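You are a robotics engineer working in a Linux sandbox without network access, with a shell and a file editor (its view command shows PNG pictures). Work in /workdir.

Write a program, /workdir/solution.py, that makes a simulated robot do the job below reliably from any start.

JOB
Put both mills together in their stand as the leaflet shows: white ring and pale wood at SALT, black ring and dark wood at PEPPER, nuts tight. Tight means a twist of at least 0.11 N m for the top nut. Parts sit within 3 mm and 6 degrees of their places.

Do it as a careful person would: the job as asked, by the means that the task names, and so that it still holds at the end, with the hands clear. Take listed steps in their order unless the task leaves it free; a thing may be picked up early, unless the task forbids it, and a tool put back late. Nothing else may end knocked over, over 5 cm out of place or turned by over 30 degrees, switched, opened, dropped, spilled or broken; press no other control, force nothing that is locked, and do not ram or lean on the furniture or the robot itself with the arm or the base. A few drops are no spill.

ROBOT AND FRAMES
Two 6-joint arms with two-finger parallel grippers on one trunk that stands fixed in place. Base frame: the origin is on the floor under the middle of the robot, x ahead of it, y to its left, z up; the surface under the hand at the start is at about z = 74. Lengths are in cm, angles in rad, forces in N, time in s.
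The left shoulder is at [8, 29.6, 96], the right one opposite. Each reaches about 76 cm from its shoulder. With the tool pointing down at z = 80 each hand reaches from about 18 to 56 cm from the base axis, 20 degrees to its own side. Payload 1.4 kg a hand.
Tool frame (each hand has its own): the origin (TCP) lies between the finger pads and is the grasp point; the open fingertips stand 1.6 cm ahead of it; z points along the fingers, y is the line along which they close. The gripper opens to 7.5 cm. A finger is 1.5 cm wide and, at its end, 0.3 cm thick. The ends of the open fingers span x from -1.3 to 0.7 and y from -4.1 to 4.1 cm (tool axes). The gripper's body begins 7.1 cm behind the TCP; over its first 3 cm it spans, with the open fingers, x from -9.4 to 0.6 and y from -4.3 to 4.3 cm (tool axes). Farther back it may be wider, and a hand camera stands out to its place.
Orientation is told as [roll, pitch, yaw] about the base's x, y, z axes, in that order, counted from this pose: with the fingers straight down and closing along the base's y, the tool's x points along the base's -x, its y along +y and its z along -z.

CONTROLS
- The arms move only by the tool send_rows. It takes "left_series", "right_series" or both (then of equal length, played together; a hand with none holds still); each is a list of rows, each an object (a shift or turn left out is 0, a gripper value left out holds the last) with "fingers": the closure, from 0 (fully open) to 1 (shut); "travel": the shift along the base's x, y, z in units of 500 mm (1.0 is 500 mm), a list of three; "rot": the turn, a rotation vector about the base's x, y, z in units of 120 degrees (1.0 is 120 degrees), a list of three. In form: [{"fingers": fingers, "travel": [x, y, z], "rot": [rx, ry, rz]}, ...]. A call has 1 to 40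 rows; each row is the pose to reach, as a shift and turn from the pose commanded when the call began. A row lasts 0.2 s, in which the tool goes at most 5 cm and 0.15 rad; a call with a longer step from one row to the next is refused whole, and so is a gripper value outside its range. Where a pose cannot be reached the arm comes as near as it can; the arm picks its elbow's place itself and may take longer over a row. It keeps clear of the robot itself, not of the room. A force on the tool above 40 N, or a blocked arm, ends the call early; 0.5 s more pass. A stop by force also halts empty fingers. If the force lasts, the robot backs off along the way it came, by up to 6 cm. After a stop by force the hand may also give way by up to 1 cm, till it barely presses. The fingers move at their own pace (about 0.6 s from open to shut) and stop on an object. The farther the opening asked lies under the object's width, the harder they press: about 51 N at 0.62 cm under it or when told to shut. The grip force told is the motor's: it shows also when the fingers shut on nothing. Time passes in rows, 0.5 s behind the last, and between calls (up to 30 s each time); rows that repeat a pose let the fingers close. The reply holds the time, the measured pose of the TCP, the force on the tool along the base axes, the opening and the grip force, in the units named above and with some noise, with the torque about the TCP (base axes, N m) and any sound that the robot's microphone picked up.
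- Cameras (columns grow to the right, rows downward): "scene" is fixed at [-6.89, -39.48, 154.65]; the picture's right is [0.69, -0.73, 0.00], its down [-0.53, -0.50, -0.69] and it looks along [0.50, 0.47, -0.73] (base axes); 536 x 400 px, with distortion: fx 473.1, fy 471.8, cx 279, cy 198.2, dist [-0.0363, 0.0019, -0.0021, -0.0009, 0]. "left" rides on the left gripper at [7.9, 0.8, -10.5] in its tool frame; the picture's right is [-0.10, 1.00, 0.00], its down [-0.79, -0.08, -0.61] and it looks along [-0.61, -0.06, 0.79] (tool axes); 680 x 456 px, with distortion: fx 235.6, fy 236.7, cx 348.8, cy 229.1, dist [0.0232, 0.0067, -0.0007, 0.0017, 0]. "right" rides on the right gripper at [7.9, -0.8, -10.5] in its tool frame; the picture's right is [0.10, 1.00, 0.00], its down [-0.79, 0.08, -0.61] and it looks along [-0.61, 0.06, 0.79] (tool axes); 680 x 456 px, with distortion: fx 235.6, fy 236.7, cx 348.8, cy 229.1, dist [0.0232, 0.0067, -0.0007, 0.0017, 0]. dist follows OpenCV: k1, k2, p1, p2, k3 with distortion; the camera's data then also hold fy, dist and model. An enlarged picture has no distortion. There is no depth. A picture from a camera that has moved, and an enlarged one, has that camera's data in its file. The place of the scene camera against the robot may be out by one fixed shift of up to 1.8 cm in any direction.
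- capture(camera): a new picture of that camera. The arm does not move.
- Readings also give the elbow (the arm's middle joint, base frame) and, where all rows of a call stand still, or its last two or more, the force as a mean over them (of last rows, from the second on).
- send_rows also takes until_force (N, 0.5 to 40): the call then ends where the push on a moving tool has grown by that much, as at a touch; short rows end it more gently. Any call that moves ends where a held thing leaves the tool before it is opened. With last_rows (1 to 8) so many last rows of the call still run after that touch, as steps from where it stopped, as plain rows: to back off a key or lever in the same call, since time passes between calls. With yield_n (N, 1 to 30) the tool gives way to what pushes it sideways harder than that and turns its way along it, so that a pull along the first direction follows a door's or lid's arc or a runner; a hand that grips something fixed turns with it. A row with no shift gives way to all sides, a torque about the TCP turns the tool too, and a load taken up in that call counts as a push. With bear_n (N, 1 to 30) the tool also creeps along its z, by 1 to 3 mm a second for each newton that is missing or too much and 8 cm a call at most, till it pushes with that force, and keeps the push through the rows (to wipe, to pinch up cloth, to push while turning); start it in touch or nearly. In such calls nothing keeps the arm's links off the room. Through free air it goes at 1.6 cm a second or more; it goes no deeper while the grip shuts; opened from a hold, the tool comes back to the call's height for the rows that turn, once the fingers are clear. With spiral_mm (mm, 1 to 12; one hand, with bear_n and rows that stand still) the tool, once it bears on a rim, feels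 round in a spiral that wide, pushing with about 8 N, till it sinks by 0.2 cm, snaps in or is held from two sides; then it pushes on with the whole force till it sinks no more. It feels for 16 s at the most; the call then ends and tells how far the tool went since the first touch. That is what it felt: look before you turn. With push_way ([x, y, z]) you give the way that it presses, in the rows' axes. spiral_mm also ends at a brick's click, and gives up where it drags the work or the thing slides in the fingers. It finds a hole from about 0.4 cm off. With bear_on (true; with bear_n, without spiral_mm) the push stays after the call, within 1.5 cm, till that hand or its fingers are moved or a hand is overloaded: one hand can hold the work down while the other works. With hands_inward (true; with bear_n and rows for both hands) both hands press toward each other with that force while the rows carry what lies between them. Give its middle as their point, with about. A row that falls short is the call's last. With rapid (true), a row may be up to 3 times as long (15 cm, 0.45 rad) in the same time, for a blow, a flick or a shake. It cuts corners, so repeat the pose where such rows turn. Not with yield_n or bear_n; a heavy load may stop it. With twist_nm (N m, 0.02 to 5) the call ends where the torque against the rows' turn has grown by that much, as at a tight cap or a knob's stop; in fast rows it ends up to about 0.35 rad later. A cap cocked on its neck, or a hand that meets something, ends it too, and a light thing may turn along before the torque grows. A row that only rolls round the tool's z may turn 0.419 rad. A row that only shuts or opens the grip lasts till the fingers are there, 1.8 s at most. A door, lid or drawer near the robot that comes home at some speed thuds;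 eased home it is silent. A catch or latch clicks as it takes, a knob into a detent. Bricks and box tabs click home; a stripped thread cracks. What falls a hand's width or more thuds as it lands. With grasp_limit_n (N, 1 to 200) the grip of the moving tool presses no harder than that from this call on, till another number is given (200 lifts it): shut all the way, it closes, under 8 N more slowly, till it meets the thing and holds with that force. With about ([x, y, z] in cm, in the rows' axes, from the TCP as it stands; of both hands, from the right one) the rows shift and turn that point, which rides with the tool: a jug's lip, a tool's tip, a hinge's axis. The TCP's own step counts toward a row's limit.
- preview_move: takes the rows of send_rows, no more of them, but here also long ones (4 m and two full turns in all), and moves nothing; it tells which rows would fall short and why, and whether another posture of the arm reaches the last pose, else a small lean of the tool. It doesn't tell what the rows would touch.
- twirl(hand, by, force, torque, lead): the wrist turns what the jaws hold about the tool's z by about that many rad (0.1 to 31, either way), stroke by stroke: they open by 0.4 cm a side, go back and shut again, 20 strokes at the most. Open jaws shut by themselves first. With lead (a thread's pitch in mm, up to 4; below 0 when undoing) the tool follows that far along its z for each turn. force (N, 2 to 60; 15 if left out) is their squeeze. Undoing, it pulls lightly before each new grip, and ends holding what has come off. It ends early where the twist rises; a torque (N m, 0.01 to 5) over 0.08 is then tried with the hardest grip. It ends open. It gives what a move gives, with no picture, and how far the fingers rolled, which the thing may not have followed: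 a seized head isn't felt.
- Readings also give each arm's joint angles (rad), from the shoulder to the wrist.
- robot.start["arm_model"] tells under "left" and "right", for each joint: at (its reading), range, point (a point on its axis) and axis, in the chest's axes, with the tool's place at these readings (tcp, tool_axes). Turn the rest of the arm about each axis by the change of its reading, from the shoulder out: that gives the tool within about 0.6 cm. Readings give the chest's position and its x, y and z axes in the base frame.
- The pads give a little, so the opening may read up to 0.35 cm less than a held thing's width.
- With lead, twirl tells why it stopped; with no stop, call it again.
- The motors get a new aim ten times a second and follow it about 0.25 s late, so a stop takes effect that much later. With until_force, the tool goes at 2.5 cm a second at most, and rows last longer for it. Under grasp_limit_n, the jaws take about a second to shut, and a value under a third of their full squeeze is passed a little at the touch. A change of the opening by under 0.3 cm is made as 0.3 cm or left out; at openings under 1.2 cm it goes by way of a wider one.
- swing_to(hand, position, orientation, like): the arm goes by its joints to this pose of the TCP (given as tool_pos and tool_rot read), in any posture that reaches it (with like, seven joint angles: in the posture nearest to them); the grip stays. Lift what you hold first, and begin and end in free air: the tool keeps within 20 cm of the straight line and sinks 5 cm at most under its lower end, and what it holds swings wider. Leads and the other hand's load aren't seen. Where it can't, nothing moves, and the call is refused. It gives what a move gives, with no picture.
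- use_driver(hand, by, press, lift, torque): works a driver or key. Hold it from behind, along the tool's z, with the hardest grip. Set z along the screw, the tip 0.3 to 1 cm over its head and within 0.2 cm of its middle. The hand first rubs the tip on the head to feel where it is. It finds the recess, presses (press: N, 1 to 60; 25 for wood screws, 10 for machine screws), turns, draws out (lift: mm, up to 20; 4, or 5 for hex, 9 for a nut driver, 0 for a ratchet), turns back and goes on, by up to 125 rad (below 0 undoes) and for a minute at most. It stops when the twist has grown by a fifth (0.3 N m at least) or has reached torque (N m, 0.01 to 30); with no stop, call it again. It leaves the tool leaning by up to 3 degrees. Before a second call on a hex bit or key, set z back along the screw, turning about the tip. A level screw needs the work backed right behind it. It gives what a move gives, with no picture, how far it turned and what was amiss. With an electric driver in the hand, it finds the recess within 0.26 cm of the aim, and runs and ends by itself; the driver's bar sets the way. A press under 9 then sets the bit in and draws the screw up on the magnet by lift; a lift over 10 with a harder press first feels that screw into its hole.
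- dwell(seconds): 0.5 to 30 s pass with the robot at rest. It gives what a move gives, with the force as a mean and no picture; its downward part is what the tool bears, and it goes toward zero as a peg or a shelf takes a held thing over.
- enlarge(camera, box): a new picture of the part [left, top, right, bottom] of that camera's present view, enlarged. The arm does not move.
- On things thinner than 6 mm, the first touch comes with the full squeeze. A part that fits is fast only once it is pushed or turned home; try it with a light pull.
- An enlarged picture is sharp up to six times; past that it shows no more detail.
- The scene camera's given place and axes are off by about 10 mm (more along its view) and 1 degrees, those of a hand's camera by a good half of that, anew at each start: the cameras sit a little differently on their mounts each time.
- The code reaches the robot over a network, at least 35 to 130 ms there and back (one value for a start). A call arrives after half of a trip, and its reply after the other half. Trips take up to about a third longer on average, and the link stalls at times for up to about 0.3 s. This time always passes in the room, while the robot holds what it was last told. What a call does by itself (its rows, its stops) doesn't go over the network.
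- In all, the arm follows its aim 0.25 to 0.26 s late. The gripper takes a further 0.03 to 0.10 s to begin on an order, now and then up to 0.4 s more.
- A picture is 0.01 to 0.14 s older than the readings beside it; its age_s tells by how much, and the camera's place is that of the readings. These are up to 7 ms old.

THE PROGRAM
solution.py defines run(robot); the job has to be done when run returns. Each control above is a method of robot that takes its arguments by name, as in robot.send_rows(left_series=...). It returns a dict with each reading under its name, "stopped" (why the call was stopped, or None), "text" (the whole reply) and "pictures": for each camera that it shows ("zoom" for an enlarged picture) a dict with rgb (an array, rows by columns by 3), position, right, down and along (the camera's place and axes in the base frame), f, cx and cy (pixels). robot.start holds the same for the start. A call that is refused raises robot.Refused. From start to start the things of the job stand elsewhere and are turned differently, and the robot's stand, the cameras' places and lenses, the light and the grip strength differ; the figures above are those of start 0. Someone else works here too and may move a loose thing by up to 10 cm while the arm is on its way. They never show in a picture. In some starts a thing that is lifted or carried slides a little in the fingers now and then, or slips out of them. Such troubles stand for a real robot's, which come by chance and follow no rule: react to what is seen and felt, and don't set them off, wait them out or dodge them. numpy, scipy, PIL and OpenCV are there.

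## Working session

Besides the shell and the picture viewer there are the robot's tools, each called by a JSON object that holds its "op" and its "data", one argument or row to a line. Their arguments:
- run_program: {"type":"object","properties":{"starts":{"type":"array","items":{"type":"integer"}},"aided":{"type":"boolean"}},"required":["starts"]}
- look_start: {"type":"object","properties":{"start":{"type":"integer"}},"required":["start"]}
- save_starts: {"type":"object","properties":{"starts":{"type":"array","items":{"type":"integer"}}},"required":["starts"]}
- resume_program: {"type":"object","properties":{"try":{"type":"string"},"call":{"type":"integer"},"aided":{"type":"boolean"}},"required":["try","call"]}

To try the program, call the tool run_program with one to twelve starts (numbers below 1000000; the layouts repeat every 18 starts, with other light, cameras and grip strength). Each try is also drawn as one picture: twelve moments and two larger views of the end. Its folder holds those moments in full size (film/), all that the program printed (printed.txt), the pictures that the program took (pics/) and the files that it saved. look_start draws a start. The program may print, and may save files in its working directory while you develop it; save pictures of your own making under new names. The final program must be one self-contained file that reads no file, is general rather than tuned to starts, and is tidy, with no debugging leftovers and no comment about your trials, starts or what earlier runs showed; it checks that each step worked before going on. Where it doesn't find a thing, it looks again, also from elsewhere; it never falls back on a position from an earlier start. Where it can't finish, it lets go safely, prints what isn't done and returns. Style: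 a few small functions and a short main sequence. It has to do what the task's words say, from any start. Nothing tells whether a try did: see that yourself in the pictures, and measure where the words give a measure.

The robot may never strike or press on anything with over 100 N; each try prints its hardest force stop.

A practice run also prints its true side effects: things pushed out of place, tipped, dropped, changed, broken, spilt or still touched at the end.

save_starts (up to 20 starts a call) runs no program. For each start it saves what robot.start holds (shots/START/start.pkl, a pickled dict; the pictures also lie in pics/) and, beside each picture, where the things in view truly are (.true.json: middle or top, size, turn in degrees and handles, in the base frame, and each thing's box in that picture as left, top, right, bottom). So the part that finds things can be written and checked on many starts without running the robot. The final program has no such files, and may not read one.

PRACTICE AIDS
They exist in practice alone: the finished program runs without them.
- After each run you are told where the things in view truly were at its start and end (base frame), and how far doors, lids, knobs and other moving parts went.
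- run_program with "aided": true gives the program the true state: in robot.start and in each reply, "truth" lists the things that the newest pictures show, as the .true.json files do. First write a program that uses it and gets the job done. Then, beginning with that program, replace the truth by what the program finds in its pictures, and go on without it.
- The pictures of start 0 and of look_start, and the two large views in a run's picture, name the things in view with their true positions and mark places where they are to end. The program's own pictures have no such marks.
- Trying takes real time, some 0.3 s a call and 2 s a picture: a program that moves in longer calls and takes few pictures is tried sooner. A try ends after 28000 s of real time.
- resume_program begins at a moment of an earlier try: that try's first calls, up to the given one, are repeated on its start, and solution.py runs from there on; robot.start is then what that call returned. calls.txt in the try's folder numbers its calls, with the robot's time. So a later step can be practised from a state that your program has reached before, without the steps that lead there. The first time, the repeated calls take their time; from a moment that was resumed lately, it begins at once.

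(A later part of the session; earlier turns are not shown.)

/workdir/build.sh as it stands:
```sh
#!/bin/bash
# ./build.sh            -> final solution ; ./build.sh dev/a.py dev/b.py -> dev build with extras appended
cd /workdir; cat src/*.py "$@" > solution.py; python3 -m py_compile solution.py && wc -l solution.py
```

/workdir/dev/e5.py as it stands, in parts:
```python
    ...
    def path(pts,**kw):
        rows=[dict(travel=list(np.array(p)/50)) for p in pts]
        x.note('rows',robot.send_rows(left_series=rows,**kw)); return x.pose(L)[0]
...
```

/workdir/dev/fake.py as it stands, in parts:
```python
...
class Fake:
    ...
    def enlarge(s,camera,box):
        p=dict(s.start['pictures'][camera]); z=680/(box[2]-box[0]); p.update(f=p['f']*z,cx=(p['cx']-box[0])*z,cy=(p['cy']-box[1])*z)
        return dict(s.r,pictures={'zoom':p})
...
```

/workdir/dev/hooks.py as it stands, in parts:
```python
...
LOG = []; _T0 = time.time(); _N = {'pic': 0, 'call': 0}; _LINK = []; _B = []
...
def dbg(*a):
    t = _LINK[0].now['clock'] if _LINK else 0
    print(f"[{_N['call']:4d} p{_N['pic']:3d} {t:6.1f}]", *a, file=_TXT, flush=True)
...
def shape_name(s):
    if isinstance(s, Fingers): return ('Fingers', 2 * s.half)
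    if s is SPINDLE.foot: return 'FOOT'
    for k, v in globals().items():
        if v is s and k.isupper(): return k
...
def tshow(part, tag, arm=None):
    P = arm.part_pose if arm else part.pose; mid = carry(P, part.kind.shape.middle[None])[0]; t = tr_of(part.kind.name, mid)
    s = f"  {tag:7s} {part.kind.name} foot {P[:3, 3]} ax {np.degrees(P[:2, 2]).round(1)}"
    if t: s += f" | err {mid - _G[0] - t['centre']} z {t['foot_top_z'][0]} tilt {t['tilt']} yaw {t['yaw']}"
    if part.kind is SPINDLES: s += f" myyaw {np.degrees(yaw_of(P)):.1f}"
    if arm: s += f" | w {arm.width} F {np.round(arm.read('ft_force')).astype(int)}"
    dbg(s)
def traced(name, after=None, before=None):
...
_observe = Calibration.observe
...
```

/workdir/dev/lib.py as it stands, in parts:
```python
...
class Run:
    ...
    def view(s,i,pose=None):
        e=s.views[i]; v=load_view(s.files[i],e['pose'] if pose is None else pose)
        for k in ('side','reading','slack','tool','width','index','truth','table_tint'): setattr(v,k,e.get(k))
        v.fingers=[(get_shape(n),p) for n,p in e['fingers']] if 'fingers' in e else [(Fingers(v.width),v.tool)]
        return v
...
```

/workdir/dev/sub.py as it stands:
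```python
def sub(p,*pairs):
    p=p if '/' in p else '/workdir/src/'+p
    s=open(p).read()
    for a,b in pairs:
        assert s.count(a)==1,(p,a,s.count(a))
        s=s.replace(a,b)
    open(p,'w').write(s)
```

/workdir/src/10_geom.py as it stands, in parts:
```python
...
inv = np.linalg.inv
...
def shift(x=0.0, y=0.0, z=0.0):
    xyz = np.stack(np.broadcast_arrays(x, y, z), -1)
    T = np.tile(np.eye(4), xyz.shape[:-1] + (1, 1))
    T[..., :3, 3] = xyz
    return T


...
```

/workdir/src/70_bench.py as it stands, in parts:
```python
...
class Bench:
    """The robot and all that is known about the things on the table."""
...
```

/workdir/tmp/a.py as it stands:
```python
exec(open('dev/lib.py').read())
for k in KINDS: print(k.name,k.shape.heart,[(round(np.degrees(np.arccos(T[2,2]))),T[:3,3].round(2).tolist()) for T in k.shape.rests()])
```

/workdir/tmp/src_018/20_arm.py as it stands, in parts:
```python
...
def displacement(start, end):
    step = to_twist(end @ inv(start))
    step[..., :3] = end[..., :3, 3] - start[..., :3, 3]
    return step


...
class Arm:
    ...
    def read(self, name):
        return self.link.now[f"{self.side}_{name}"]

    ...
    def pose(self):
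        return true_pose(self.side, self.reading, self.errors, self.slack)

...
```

```bash
cd /workdir && cat dev/hooks.py dev/fake.py dev/lib.py dev/sub.py dev/show.py
```

```text
# ======================= dev hooks
import pickle, time, traceback, io
np.set_printoptions(precision=2, suppress=True, linewidth=220)
LOG = []; _T0 = time.time(); _N = {'pic': 0, 'call': 0}; _LINK = []; _B = []
_TXT = open('log.txt', 'w')
def dbg(*a):
    t = _LINK[0].now['clock'] if _LINK else 0
    print(f"[{_N['call']:4d} p{_N['pic']:3d} {t:6.1f}]", *a, file=_TXT, flush=True)
def save_log(): pickle.dump(LOG, open('log.pkl', 'wb'))
_call = Link.call
def call(self, control, **a):
    if not _LINK: _LINK.append(self)
    r = _call(self, control, **a); _N['call'] += 1
    if control in ('enlarge', 'capture'): _N['pic'] += 1
    LOG.append(dict(kind='call', n=_N['call'], control=control, side=[k for k in a if 'series' in k], opts={k: v for k, v in a.items() if 'series' not in k},
                    now={k: v for k, v in r.items() if k not in ('pictures', 'arm_model')}))
    if r['stopped']: dbg('STOPPED', control, r['stopped'])
    for line in r['text'].split('\n'):
        if any(w in line.lower() for w in ('sound', 'thud', 'crack', 'click', 'short', 'heard')): dbg('TEXT', line[:200])
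    return r
Link.call = call
def shape_name(s):
    if isinstance(s, Fingers): return ('Fingers', 2 * s.half)
    if s is SPINDLE.foot: return 'FOOT'
    for k, v in globals().items():
        if v is s and k.isupper(): return k
_view = View.__init__
def view_init(self, picture, pose, arm):
    _view(self, picture, pose, arm); self.index = _N['pic'] - 1
    LOG.append(dict(kind='view', index=self.index, pose=pose, truth=_LINK[0].now.get('truth'), side=arm.side, reading=arm.reading, slack=arm.slack,
                    tool=arm.pose, width=arm.width, table_tint=arm.table_tint, fingers=[(shape_name(h), p) for h, p in self.fingers]))
View.__init__ = view_init
_fit = Fit.__init__
def fit_init(self, view, shape, T, cov, hiders=()):
    _fit(self, view, shape, T, cov, hiders)
    LOG.append(dict(kind='fit', index=view.index, cam=view.pose, shape=shape_name(shape), T=T, cov=cov, hiders=[(shape_name(h), p) for h, p in hiders],
                    pose=self.pose, post=self.cov, quality=self.quality, visible=self.visible))
Fit.__init__ = fit_init
def truth(word): return [t for t in (_LINK[0].now.get('truth') or []) if word in t['name']]
_G = [np.zeros(3)]
def tr_of(word, near):
    c = truth(word)
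    return min(c, key=lambda t: norm(np.array(t['centre']) + _G[0] - near)) if c else None
def tshow(part, tag, arm=None):
    P = arm.part_pose if arm else part.pose; mid = carry(P, part.kind.shape.middle[None])[0]; t = tr_of(part.kind.name, mid)
    s = f"  {tag:7s} {part.kind.name} foot {P[:3, 3]} ax {np.degrees(P[:2, 2]).round(1)}"
    if t: s += f" | err {mid - _G[0] - t['centre']} z {t['foot_top_z'][0]} tilt {t['tilt']} yaw {t['yaw']}"
    if part.kind is SPINDLES: s += f" myyaw {np.degrees(yaw_of(P)):.1f}"
    if arm: s += f" | w {arm.width} F {np.round(arm.read('ft_force')).astype(int)}"
    dbg(s)
def traced(name, after=None, before=None):
    f = globals()[name]
    def g(*a, **k):
        n = _N['call']
        if before: before(*a, **k)
        r = f(*a, **k)
        if after: after(r, _N['call'] - n, *a, **k)
        return r
    globals()[name] = g
_settle = Arm.settle
def settle(self, goal, point, within, tries=10):
    n = _N['call']; r = _settle(self, goal, point, within, tries); off = displacement(self.pose @ shift(*point), goal @ shift(*point))
    LOG.append(dict(kind='settle', ok=r, n=_N['call'] - n, within=within, off=off))
    if not r: dbg('   settle failed; off mm', off[:3] * 10, 'deg', np.degrees(off[3:]))
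    return r
Arm.settle = settle
_measure = measure; _QUIET = [0]
def measure(views, guesses, hiders):
    before, cams = [g.pose for g in guesses], [v.pose for v in views]; _measure(views, guesses, hiders)
    if not _QUIET[0]:
        dbg('    m', [v.index for v in views], *[f"{shape_name(g.shape)} q{np.round(g.qualities, 2)} d{displacement(b @ shift(*g.shape.middle), g.pose @ shift(*g.shape.middle))[:3].round(2)}" for g, b in zip(guesses, before)],
            *[f"cam{((v.pose @ inv(c) @ shift(*guesses[0].middle))[:3, 3] - guesses[0].middle).round(2)}" for v, c in list(zip(views, cams))[1:]])
def after_cal(r, n, bench):
    st = [t for e in LOG if e['kind'] == 'view' for t in e['truth'] or [] if 'stand' in t['name']]
    dbg('CAL stand', bench.stand[:3, 3], np.degrees(yaw_of(bench.stand)).round(1), 'salt', bench.mills[0].socket, 'truth', st and (st[-1]['centre'], st[-1]['yaw']))
    if st: _G[0] = np.r_[bench.stand[:2, 3] - st[-1]['centre'][:2], 0]
traced('calibrate', after_cal)
_observe = Calibration.observe
def observe(self, arm):
    b = arm.pose; ok = _observe(self, arm); f = [e for e in LOG if e['kind'] == 'fit'][-1]; d = displacement(b, arm.pose)
    dbg('  cal', arm.side, ok, 'q %.2f vis %.2f' % (f['quality'], f['visible']), 'shift', d[:3], np.degrees(d[3:])); return ok
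Calibration.observe = observe
traced('measure_mount', lambda r, n, arm: dbg('mount', arm.side, arm.mount[:3, 3] - arm.given_mount[:3, 3], np.round([e['quality'] for e in LOG if e['kind'] == 'fit'][-3:], 2), 'tint', arm.table_tint))
traced('gather', lambda *a: _QUIET.__setitem__(0, 0), lambda *a: _QUIET.__setitem__(0, 1))
traced('survey', lambda r, n, b: dbg('SURVEY', [(p.kind.name[:2] + {None: '', True: 'P', False: 'D'}[None if p.pale is None else bool(p.pale)], *p.foot[:2].round(1).tolist(), *([] if p.stands else ['tilt', int(np.degrees(np.arccos(p.pose[2, 2])))])) for p in b.parts], 'missing', [k.name for k in b.missing()], 'leaflet', b.leaflet is not NO_LEAFLET))
traced('pick_up', lambda r, n, b, m: r or dbg('  replan'), lambda b, m: dbg('PICK', m.part.kind.name, m.arm.side, m.part.foot, 'angle', np.degrees(np.arccos(-m.hold.pose[2, 2])).round(), 'score %.1f' % m.score, 'to', None if m.place is None else m.place if m.place.ndim == 1 else m.place[:3, 3]))
traced('put_in', lambda r, n, b, arm, mill: dbg('  put_in', r), lambda b, arm, mill: dbg('PUT', arm.held.kind.name, mill.name, b.socket(mill)))
traced('locate', lambda r, n, b, part, view, play: play < 0.15 and tshow(part, 'locate'))
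traced('check_grip', lambda r, n, bench, arm: tshow(arm.held, 'grip', arm))
traced('find_square', lambda r, n, arm: (dbg('   square', [(round(float(np.degrees(wrap(yaw_of(e['pose']), np.pi / 2)))), round(float(e['quality']), 2)) for e in sorted([e for e in LOG if e['kind'] == 'fit'][-9:], key=lambda e: -e['quality'])[:5]]), tshow(arm.held, 'square', arm)))
traced('find_gate', lambda r, n, b, hands, mill, gate: dbg('   gate', r, 'from socket', (r - b.socket(mill))[:2]))
traced('enter', lambda r, n, b, hands, *a: tshow(hands[0].held, 'in', hands[0]))
traced('lower', lambda r, n, arm, place: dbg('   lower', n, 'above %.2f' % r, 'off', (arm.part_pose - place)[:2, 3]))
traced('watch', lambda r, n, b, arm, *a: dbg('   watch', r, arm.side, arm.pose[:3, 3]))
traced('sits', lambda r, n, b, mill, part, v: tshow(part, f'sits {r}'))
traced('stroke', lambda r, n, arm, start, turns: dbg('   stroke', r, len(turns), 'Tz', arm.read('ft_torque')[2], 'w', arm.width, 'F', np.round(arm.read('ft_force')).astype(int), 'left', np.degrees(wrap(yaw_of(arm.part_pose) - yaw_of(start) + turns[-1])).round(), [(t['foot_top_z'][0], t['yaw'], t['tilt']) for t in [tr_of('nut', start[:3, 3])] if t]))
traced('gap_under_nut', lambda r, n, *a: dbg('   gap %.2f' % r))
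traced('screw_on', None, lambda b, mill: dbg('SCREW', mill.name))
traced('set_down', lambda r, n, *a: dbg('  set down'))
traced('fetch', None, lambda b, nut: dbg('FETCH', nut.foot))
traced('take_stock', lambda r, n, b, mill: dbg('STOCK', mill.name, mill.begun, '->', len(mill.parts)))
traced('is_stuck', lambda r, n, b, mill, part, v: (_QUIET.__setitem__(0, 0), tshow(part, f'stuck {r}')), lambda *a: _QUIET.__setitem__(0, 1))
def state_of(b):
    idx = lambda p: next((i for i, q in enumerate(b.parts) if q is p), None)
    return dict(arms=[dict(errors=a.errors, slack=a.slack, ahead=a.ahead, mount=a.mount, given_mount=a.given_mount, table_tint=a.table_tint) for a in b.arms],
                parts=[(KINDS.index(p.kind), p.pale, p.pose) for p in b.parts], stand=b.stand, leaflet=b.leaflet, known=b.known,
                table=None if b.table is None else (b.table[::4, ::4] * 100).astype(np.int8), G=_G[0],
                mills=[dict(socket=m.socket, tight=m.tight, begun=m.begun, parts=[idx(p) for p in m.parts.values()]) for m in b.mills],
                held=[a.held and (idx(a.held), a.held.kind.holds.index(a.hold), a.in_hand) for a in b.arms])
_next = next_step; MAX_TROUBLE = [4]
def next_step(b):
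    LOG.append(dict(kind='state', call=_N['call'], state=state_of(b))); save_log()
    try: return _next(b)
    except Trouble as t:
        dbg('TROUBLE', t, '@', [f.name for f in traceback.extract_tb(t.__traceback__) if f.name not in ('g', 'next_step')]); MAX_TROUBLE[0] -= 1
        if MAX_TROUBLE[0] < 0: return True
        raise
_run = run
def run(robot):
    try: _run(robot)
    except Exception: dbg(traceback.format_exc()); print(traceback.format_exc()[-400:])
    finally: save_log(); dbg('END real', round(time.time() - _T0))
"""Kinematic stand-in for the robot: checks that a program runs (no physics, blank pictures, all fits succeed)."""
import pickle,json,numpy as np,sys,os
from scipy.spatial.transform import Rotation as Rot
class Fake:
    class Refused(Exception): pass
    def __init__(s,n):
        s.start=pickle.load(open(f'/workdir/shots/{n}/start.pkl','rb')); s.start['truth']=json.load(open(f'/workdir/shots/{n}/pics/000_scene.true.json'))['things']
        s.r={k:v for k,v in s.start.items() if k!='pictures'}; s.strokes=0; s.r['stopped']=None
    def send_rows(s,left_series=None,right_series=None,**k):
        for h,rows in (('left',left_series),('right',right_series)):
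            if not rows: continue
            assert len(rows)<=40
            t=np.array([[0]*3]+[r['travel'] for r in rows])*50; w=Rot.from_rotvec(np.array([[0]*3]+[r['rot'] for r in rows])*np.radians(120))
            assert np.linalg.norm(np.diff(t,axis=0),axis=1).max()<5 and (w[1:]*w[:-1].inv()).magnitude().max()<0.15
            s.r[h+'_tool_pos']=list(s.r[h+'_tool_pos']+t[-1]); s.r[h+'_tool_rot']=list((w[-1]*Rot.from_euler('xyz',s.r[h+'_tool_rot'])).as_euler('xyz'))
            if 'fingers' in rows[-1]: s.r[h+'_width']=(2.07 if abs(s.r[h+'_width']-3.6)<.01 else s.r[h+'_width']-2.4) if 'grasp_limit_n' in k else 7.5*(1-rows[-1]['fingers'])
            s.r['clock']+=0.2*len(rows)+.5
        s.strokes+='twist_nm' in k
        return dict(s.r,pictures={},stopped='the torque grew' if 'twist_nm' in k and s.strokes%4 in (0,3) else None)
    def enlarge(s,camera,box):
        p=dict(s.start['pictures'][camera]); z=680/(box[2]-box[0]); p.update(f=p['f']*z,cx=(p['cx']-box[0])*z,cy=(p['cy']-box[1])*z)
        return dict(s.r,pictures={'zoom':p})
os.makedirs('/workdir/tmp/fake',exist_ok=True); os.chdir('/workdir/tmp/fake'); n=int(sys.argv[1])
g={}; exec(compile(open('/workdir/solution.py').read(),'solution.py','exec'),g); R=Fake(n)
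def fit(self,view,shape,T,cov,hiders=()): self.pose,self.cov,self.quality,self.visible=T,cov*.01,.9,1.
g['_fit']=fit; g['lead']=lambda side,q,trend:0*q
st=[t for t in R.start['truth'] if 'stand' in t['name']][0]
def find_stand(b):
    b.mills[0].socket,b.mills[1].socket=g['STAND'].SOCKETS; return b.arms[0],g['upright']([*st['centre'][:2],76],np.radians(st['yaw']))
g['find_stand']=find_stand; g['Calibration'].solve=lambda s:None
def gather(b,views,fallen):
    if fallen: return
    M=pickle.load(open('/workdir/tmp/maps.pkl','rb'))
    if n in M: b.table,b.leaflet=M[n]
    else: b.table=b.table*0+1; b.leaflet=g['block'](g['shift'](200,0,74),(20,100,27)) if n!=13 else g['block'](g['upright']([73.7,-50.4,87],np.radians(-38)),(10,21.5,14))
    for k in g['KINDS']:
        for i,t in enumerate([t for t in R.start['truth'] if k.name in t['name']]):
            P=g['upright']([*t['centre'][:2],74],np.radians(t['yaw']))
            if t['tilt']>20: P=g['upright']([*t['centre'][:2],0],np.radians(float(sys.argv[2])))@k.shape.lying()
            b.parts.append(g['Part'](k,bool(i) if k in g['COLOURED'] else None,P))
g['gather']=gather; gap=g['gap_under_nut']; g['gap_under_nut']=lambda *a:gap(*a)*0; g['leaflet_in']=lambda bare:g['NO_LEAFLET']
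g['Guess'].seen=True
g['run'](R); print('clock',R.r['clock'])
import glob,json,pickle,sys,os,time
for f in sorted(glob.glob('/workdir/src/*.py')): exec(compile(open(f).read(),f,'exec'))
np.set_printoptions(precision=2, suppress=True, linewidth=220)
class _A: table_tint=None; width=0; pose=shift(0,0,-100)
NOARM=_A(); NOARM.other=NOARM
def load_pic(f):
    c=json.load(open(f[:-4]+'.json')); c['rgb']=cv2.imread(f)[:,:,::-1]; return c
def load_view(f,pose=None):
    c=load_pic(f); return View(c,camera_pose(c) if pose is None else pose,NOARM)
def draw(view,items,z=1):
    im=cv2.resize(view.rgb.astype(np.uint8)[:,:,::-1].copy(),None,fx=z,fy=z,interpolation=cv2.INTER_CUBIC)
    for shape,T,col,*h in items:
        tr=Trace(view,shape,T,h[0] if h else ())
        for u,v in tr.pixels: cv2.circle(im,(int(((u+.5)*z-.5)*16),int(((v+.5)*z-.5)*16)),14,col,-1,cv2.LINE_AA,4)
    return im
def label(im,t):
    for k,l in enumerate(t.split('\n')):
        cv2.putText(im,l,(4,16+18*k),0,0.55,(0,0,0),3,cv2.LINE_AA); cv2.putText(im,l,(4,16+18*k),0,0.55,(0,255,255),1,cv2.LINE_AA)
    return im
def sheet(ims,out,cols=3,scale=1.0):
    ims=[cv2.resize(i,None,fx=scale,fy=scale,interpolation=cv2.INTER_AREA) if scale!=1 else i for i in ims]
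    h=max(i.shape[0] for i in ims); w=max(i.shape[1] for i in ims); rows=-(-len(ims)//cols)
    S=np.zeros((rows*h,cols*w,3),np.uint8)
    for k,i in enumerate(ims): S[k//cols*h:k//cols*h+i.shape[0],k%cols*w:k%cols*w+i.shape[1]]=i
    cv2.imwrite(out,S)
from scipy.spatial import cKDTree
def measured_edges(view,shape,T,width=2.0,hiders=()):
    tr=Trace(view,shape,T,hiders); where,st=tr.peaks(view,int(3*width+2))
    w=st*np.exp(-0.5*(where/width)**2); j=w.argmax(1); i=np.arange(len(j)); k=w[i,j]>0.25
    return (tr.pixels+where[i,j][:,None]*tr.normals)[k],tr.normals[k]
def edge_res(view,shape,T,px,nn):
    eye=carry(inv(T),view.eye[None])[0]; sc=view.f/norm(eye-shape.middle)
    P,Tg,_=shape.edges(eye,1.5/sc); W=carry(T,P); u=view.project(W); a=unit(view.project(W+1e-3*Tg@T[:3,:3].T)-u); n=a[:,::-1]*[1,-1]
    f=lambda u,n:np.c_[u,4*(n[:,0]**2-n[:,1]**2),8*n[:,0]*n[:,1]]
    j=cKDTree(f(u,n)).query(f(px,nn))[1]; sg=np.sign((n[j]*nn).sum(1))
    return ((px-u[j])*n[j]).sum(1)*sg,sc
def fit_shape(make,x0,sd,obs,rounds=4,widths=(3,2,1.5,1.2)):
    """obs: list of [view,T,cov,hiders]; Schur-complement Gauss-Newton"""
    x=np.array(x0,float); x0=x.copy(); sd=np.array(sd,float)*np.ones(len(x)); T0=[o[1].copy() for o in obs]
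    for w in widths:
        E=[measured_edges(o[0],make(x),o[1],w,o[3]) for o in obs]
        for it in range(2):
            H=np.diag(1/sd**2); g=-(x-x0)/sd**2; back=[]; allr=[]
            shapes=[make(x+np.eye(len(x))[k]*0.004) for k in range(len(x))]; sh=make(x)
            for o,(px,nn),t0 in zip(obs,E,T0):
                v,T,cov=o[:3]
                if len(px)<10: back.append(None); continue
                r,sc=edge_res(v,sh,T,px,nn); allr.append(r)
                A=np.stack([(edge_res(v,s,T,px,nn)[0]-r)/0.004 for s in shapes],-1); A=np.clip(A,-3*sc,3*sc)
                B=np.stack([(edge_res(v,sh,T@from_twist(d*5e-4),px,nn)[0]-r)/5e-4 for d in np.eye(6)],-1)
                wt=1/(1+(r/(w/2))**2)/0.7**2
                Hb=(B.T*wt)@B+inv(cov); gb=-(B.T*wt)@r-inv(cov)@to_twist(inv(t0)@T); C=(A.T*wt)@B
                H+=(A.T*wt)@A-C@inv(Hb)@C.T; g+=-(A.T*wt)@r-C@inv(Hb)@gb; back.append((Hb,gb,C))
            dx=np.linalg.solve(H,g); x+=dx
            for o,b in zip(obs,back):
                if b: o[1]=o[1]@from_twist(np.linalg.solve(b[0],b[1]-b[2].T@dx))
        print('w',w,'med',np.median(abs(np.concatenate(allr))).round(3),np.round(x,3).tolist())
    print('sd',np.sqrt(np.diag(inv(H))).round(3).tolist())
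    return x
class Run:
    def __init__(s,d):
        s.d=d if d.startswith('/') else '/workdir/runs/'+d; s.log=pickle.load(open(s.d+'/log.pkl','rb'))
        s.files=[f for f in sorted(glob.glob(s.d+'/pics/*.png'),key=lambda f:int(os.path.basename(f).split('_')[0])) if not os.path.basename(f).startswith('000')]
        s.views={e['index']:e for e in s.log if e['kind']=='view'}; s.fits=[e for e in s.log if e['kind']=='fit']
    def view(s,i,pose=None):
        e=s.views[i]; v=load_view(s.files[i],e['pose'] if pose is None else pose)
        for k in ('side','reading','slack','tool','width','index','truth','table_tint'): setattr(v,k,e.get(k))
        v.fingers=[(get_shape(n),p) for n,p in e['fingers']] if 'fingers' in e else [(Fingers(v.width),v.tool)]
        return v
    def show(s,e,z=1,extra=()):
        v=s.view(e['index'],e['cam']); h=[(get_shape(n),p) for n,p in e['hiders']]; sh=get_shape(e['shape'])
        return label(draw(v,[(sh,e['T'],(255,200,0),h),(sh,e['pose'],(0,0,255),h),*extra],z),f"{s.d[-12:]} p{e['index']} {e['shape']} q{e['quality']:.2f} v{e['visible']:.2f}")
def get_shape(n): return Fingers(n[1]) if isinstance(n,tuple) else SPINDLE.foot if n=='FOOT' else globals()[n]
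def survey_views(s):
    r=Run(f'008_start{s}'); cal=[e for e in r.log if e['kind']=='cal'][-1]; out=[]
    for i,e in r.views.items():
        if e.get('tag')=='survey':
            err=cal['x'][3:].reshape(2,-1)[int(e['side']=='right')]
            tool=true_pose(e['side'],e['reading'],err,e['slack']); v=r.view(i,tool@cal['mounts'][e['side']][0]); v.tool=tool; v.raw=e['pose']; v.fingers=[(Fingers(v.width),tool)]; out.append(v)
    for side in SHOULDERS:
        V=[v for v in out if v.side==side]; t=np.median(tints(np.vstack([v.rgb[:300:4,::4] for v in V[:2]+V[6:8]])).reshape(-1,3),0)
        for v in V: v.table_tint=t
    return out
def things(s): return json.load(open(f'/workdir/shots/{s}/pics/000_scene.true.json'))['things']

class FakeRobot:
    def __init__(s,n): s.start=pickle.load(open(f'/workdir/shots/{n}/start.pkl','rb'))
def true_stand(s):
    t=[t for t in things(s) if 'stand' in t['name']][0]; return upright([*t['centre'][:2],76],rad(t['yaw']))

def true_bench(s):
    b=Bench(FakeRobot(s)); b.stand=true_stand(s); T=things(s)

    for k in KINDS:
        for t in T:
            if k.name in t['name']:
                if t.get('tilt',0)>20: print('   tilted',t)
                b.parts.append(Part(k,None,upright([*t['centre'][:2],TABLE],rad(t['yaw']))))
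    b.table=np.ones(CELLS.shape[:2],np.float32)
    M=pickle.load(open('/workdir/tmp/maps.pkl','rb'))
    if s in M: b.table,b.leaflet=M[s]
    else: b.leaflet=block(shift(200,0,TABLE),(20,100,27))
    return b
def sub(p,*pairs):
    p=p if '/' in p else '/workdir/src/'+p
    s=open(p).read()
    for a,b in pairs:
        assert s.count(a)==1,(p,a,s.count(a))
        s=s.replace(a,b)
    open(p,'w').write(s)
"""python3 dev/show.py [cols scale] RUN:pic ... : pictures with all fits made in them (cyan prior, red result)"""
exec(open('/workdir/dev/lib.py').read())
A=sys.argv[1:]; cols,scale=(int(A.pop(0)),float(A.pop(0))) if ':' not in A[0] else (3,.75); R={}; ims=[]
for a in A:
    d,ps=a.split(':'); d=d if '_' in d else d.replace('/','_start'); r=R.setdefault(d,None) or Run(d); R[d]=r
    for p in map(int,ps.split(',')):
        F=[e for e in r.fits if e['index']==p]; F=list({str(e['shape']):e for e in sorted(F,key=lambda e:e['quality'])}.values())
        v=r.view(p,F[0]['cam'] if F else None); items=[]
        for e in F:
            h=[(get_shape(n),q) for n,q in e['hiders']]; sh=get_shape(e['shape']); M=v.pose@inv(e['cam'])
            items+=[(sh,M@e['T'],(255,200,0),h),(sh,M@e['pose'],(0,0,255),h)]
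        ims.append(label(draw(v,items),f"{d} p{p} {v.side}\n"+' '.join(f"{e['shape']} {e['quality']:.2f}" for e in F)))
sheet(ims,'/workdir/tmp/a.png',cols,scale)
```

```bash
cd /workdir && python3 - <<'EOF'
exec(open('dev/sub.py').read())
sub('/workdir/dev/hooks.py',
("""d{displacement(b @ shift(*g.shape.middle), g.pose @ shift(*g.shape.middle))[:3].round(2)}" for g, b in zip(guesses, before)],
            *[f"cam{((v.pose @ inv(c) @ shift(*guesses[0].middle))[:3, 3] - guesses[0].middle).round(2)}" for v, c in list(zip(views, cams))[1:]])""",
"""d{displacement(b @ shift(*g.shape.middle), g.pose @ shift(*g.shape.middle))[:3].round(2)}" for g, b in zip(guesses, before)])
_best = Bench.best_guess
def best_guess(self, view, *rounds):
    seen = []
    def watchd(r, k):
        for g in r: seen.append((k, g, g.pose)); yield g
    _QUIET[0] += 1
    try: best = _best(self, view, *[watchd(r, k) for k, r in enumerate(rounds)])
    finally: _QUIET[0] -= 1
    k = next(k for k, g, _ in seen if g is best); p0 = seen[0][2]; d = displacement(p0 @ shift(*best.shape.middle), best.pose @ shift(*best.shape.middle))
    dbg('    b', [view.index], shape_name(best.shape), 'round', k, 'q%.2f' % best.quality, 'd', d[:3].round(2), 'turn %.0f' % np.degrees(np.arccos(min(1, p0[:3, 2] @ best.pose[:3, 2]))),
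        'all', [round(float(max(g.quality for j, g, _ in seen if j == r)), 2) for r in sorted({j for j, _, _ in seen})])
    return best
Bench.best_guess = best_guess"""),
("b = arm.pose; ok = _observe(self, arm); f = [e for e in LOG if e['kind'] == 'fit'][-1]; d = displacement(b, arm.pose)\n    dbg('  cal', arm.side, ok,",
 "b = arm.pose; ok = _observe(self, arm); f = max([e for e in LOG if e['kind'] == 'fit'][-2:], key=lambda e: e['quality']); d = displacement(b, arm.pose)\n    dbg('  cal', arm.side, ok, 'votes %.2f' % self.votes,"),
("traced('locate', lambda r, n, b, part, view, play: play < 0.15 and tshow(part, 'locate'))", "traced('locate', lambda r, n, b, part, view, play: (play < 0.15 or not r) and tshow(part, f'locate {r}'))"),
)
sub('/workdir/dev/fake.py',
("    b.mills[0].socket,b.mills[1].socket=g['STAND'].SOCKETS; return","    return"),
("g['Guess'].seen=True\n",""),
("s.strokes=0; s.r['stopped']=None","s.strokes=0; s.r['stopped']=None; s.r['text']=''"),
("    def enlarge(","    def dwell(s,seconds): return dict(s.r,pictures={})\n    def enlarge("),
("def fit(self,view,shape,T,cov,hiders=()): self.pose,self.cov,self.quality,self.visible=T,cov*.01,.9,1.","def fit(self,view,shape,T,cov,hiders=()): self.pose,self.cov,self.quality,self.visible=T,cov*.01,.9-(.3*(np.random.rand()>.15) if shape is g['SPINDLE'].foot else 0),1."),
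)
EOF
cat > dev/report.py <<'EOF'
"""python3 dev/report.py RUN : short account of each start of a run"""
import sys,glob,re,os
for d in sorted(glob.glob(f'/workdir/runs/{sys.argv[1]}_start*'),key=lambda d:int(d.split('start')[-1])):
    if not os.path.exists(d+'/log.txt'): print(os.path.basename(d),'no log'); continue
    L=open(d+'/log.txt').read().split('\n'); P=open(d+'/printed.txt').read() if os.path.exists(d+'/printed.txt') else ''
    cal=[l for l in L if 'CAL stand' in l]; m=cal and re.search(r'\] ([-\d.]+) salt.*, ([-\d.]+)\)',cal[0]); yaw=f'yaw err {(float(m[1])-float(m[2])+180)%360-180:.1f}' if m else ''
    votes=[l for l in L if 'votes' in l]; end=[l for l in L if 'END' in l]
    n=lambda w:sum(w in l for l in L)
    print('==',os.path.basename(d),yaw,'votes',votes and re.search(r'votes (\S+)',votes[-1])[1],'|',end and end[0],'| picks',n('PICK'),'replans',n('replan'),'gates',n('   gate'),'strokes',n('   stroke'),'settlefail',n('settle failed'),'|',' '.join(l[4:] for l in P.split('\n') if l.startswith('The '))[:150])
    for l in L:
        if any(w in l for w in ('TROUBLE','Traceback','TEXT','FETCH','put_in False','locate False')) or 'STOPPED' in l and 'torque grew' not in l or 'SURVEY' in l and "missing []" not in l or re.search(r' round 2',l): print('    ',l[:230])
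EOF
./build.sh dev/hooks.py && timeout 550 python3 dev/fake.py 0 | tail; tail -5 tmp/fake/log.txt; grep -c . tmp/fake/log.txt; grep TROUBLE tmp/fake/log.txt
```

```text
2123 solution.py
Looking again: the spindle's foot was not made out.
The salt mill is together and tight.
The pepper mill is together and tight.
clock 715.8000000000009
[ 538 p190  707.2]    watch True right [43.19 16.67 92.95]
[ 539 p191  707.2]     m [189, 190] NUT q[0.9 0.9] d[ 0. -0.  0.]
[ 539 p191  707.2]   sits True nut foot [52.8  23.13 89.4 ] ax [ 0. -0.] | err [ -2.5  -16.37  15.4 ] z 74.0 tilt 0 yaw -169.0
[ 539 p191  707.2] STOCK pepper 5 -> 5
[ 541 p191  715.8] END real 13
272
[ 107 p 57  130.0] TROUBLE the spindle's foot was not made out @ ['add_part', 'put_in', 'find_square']
```

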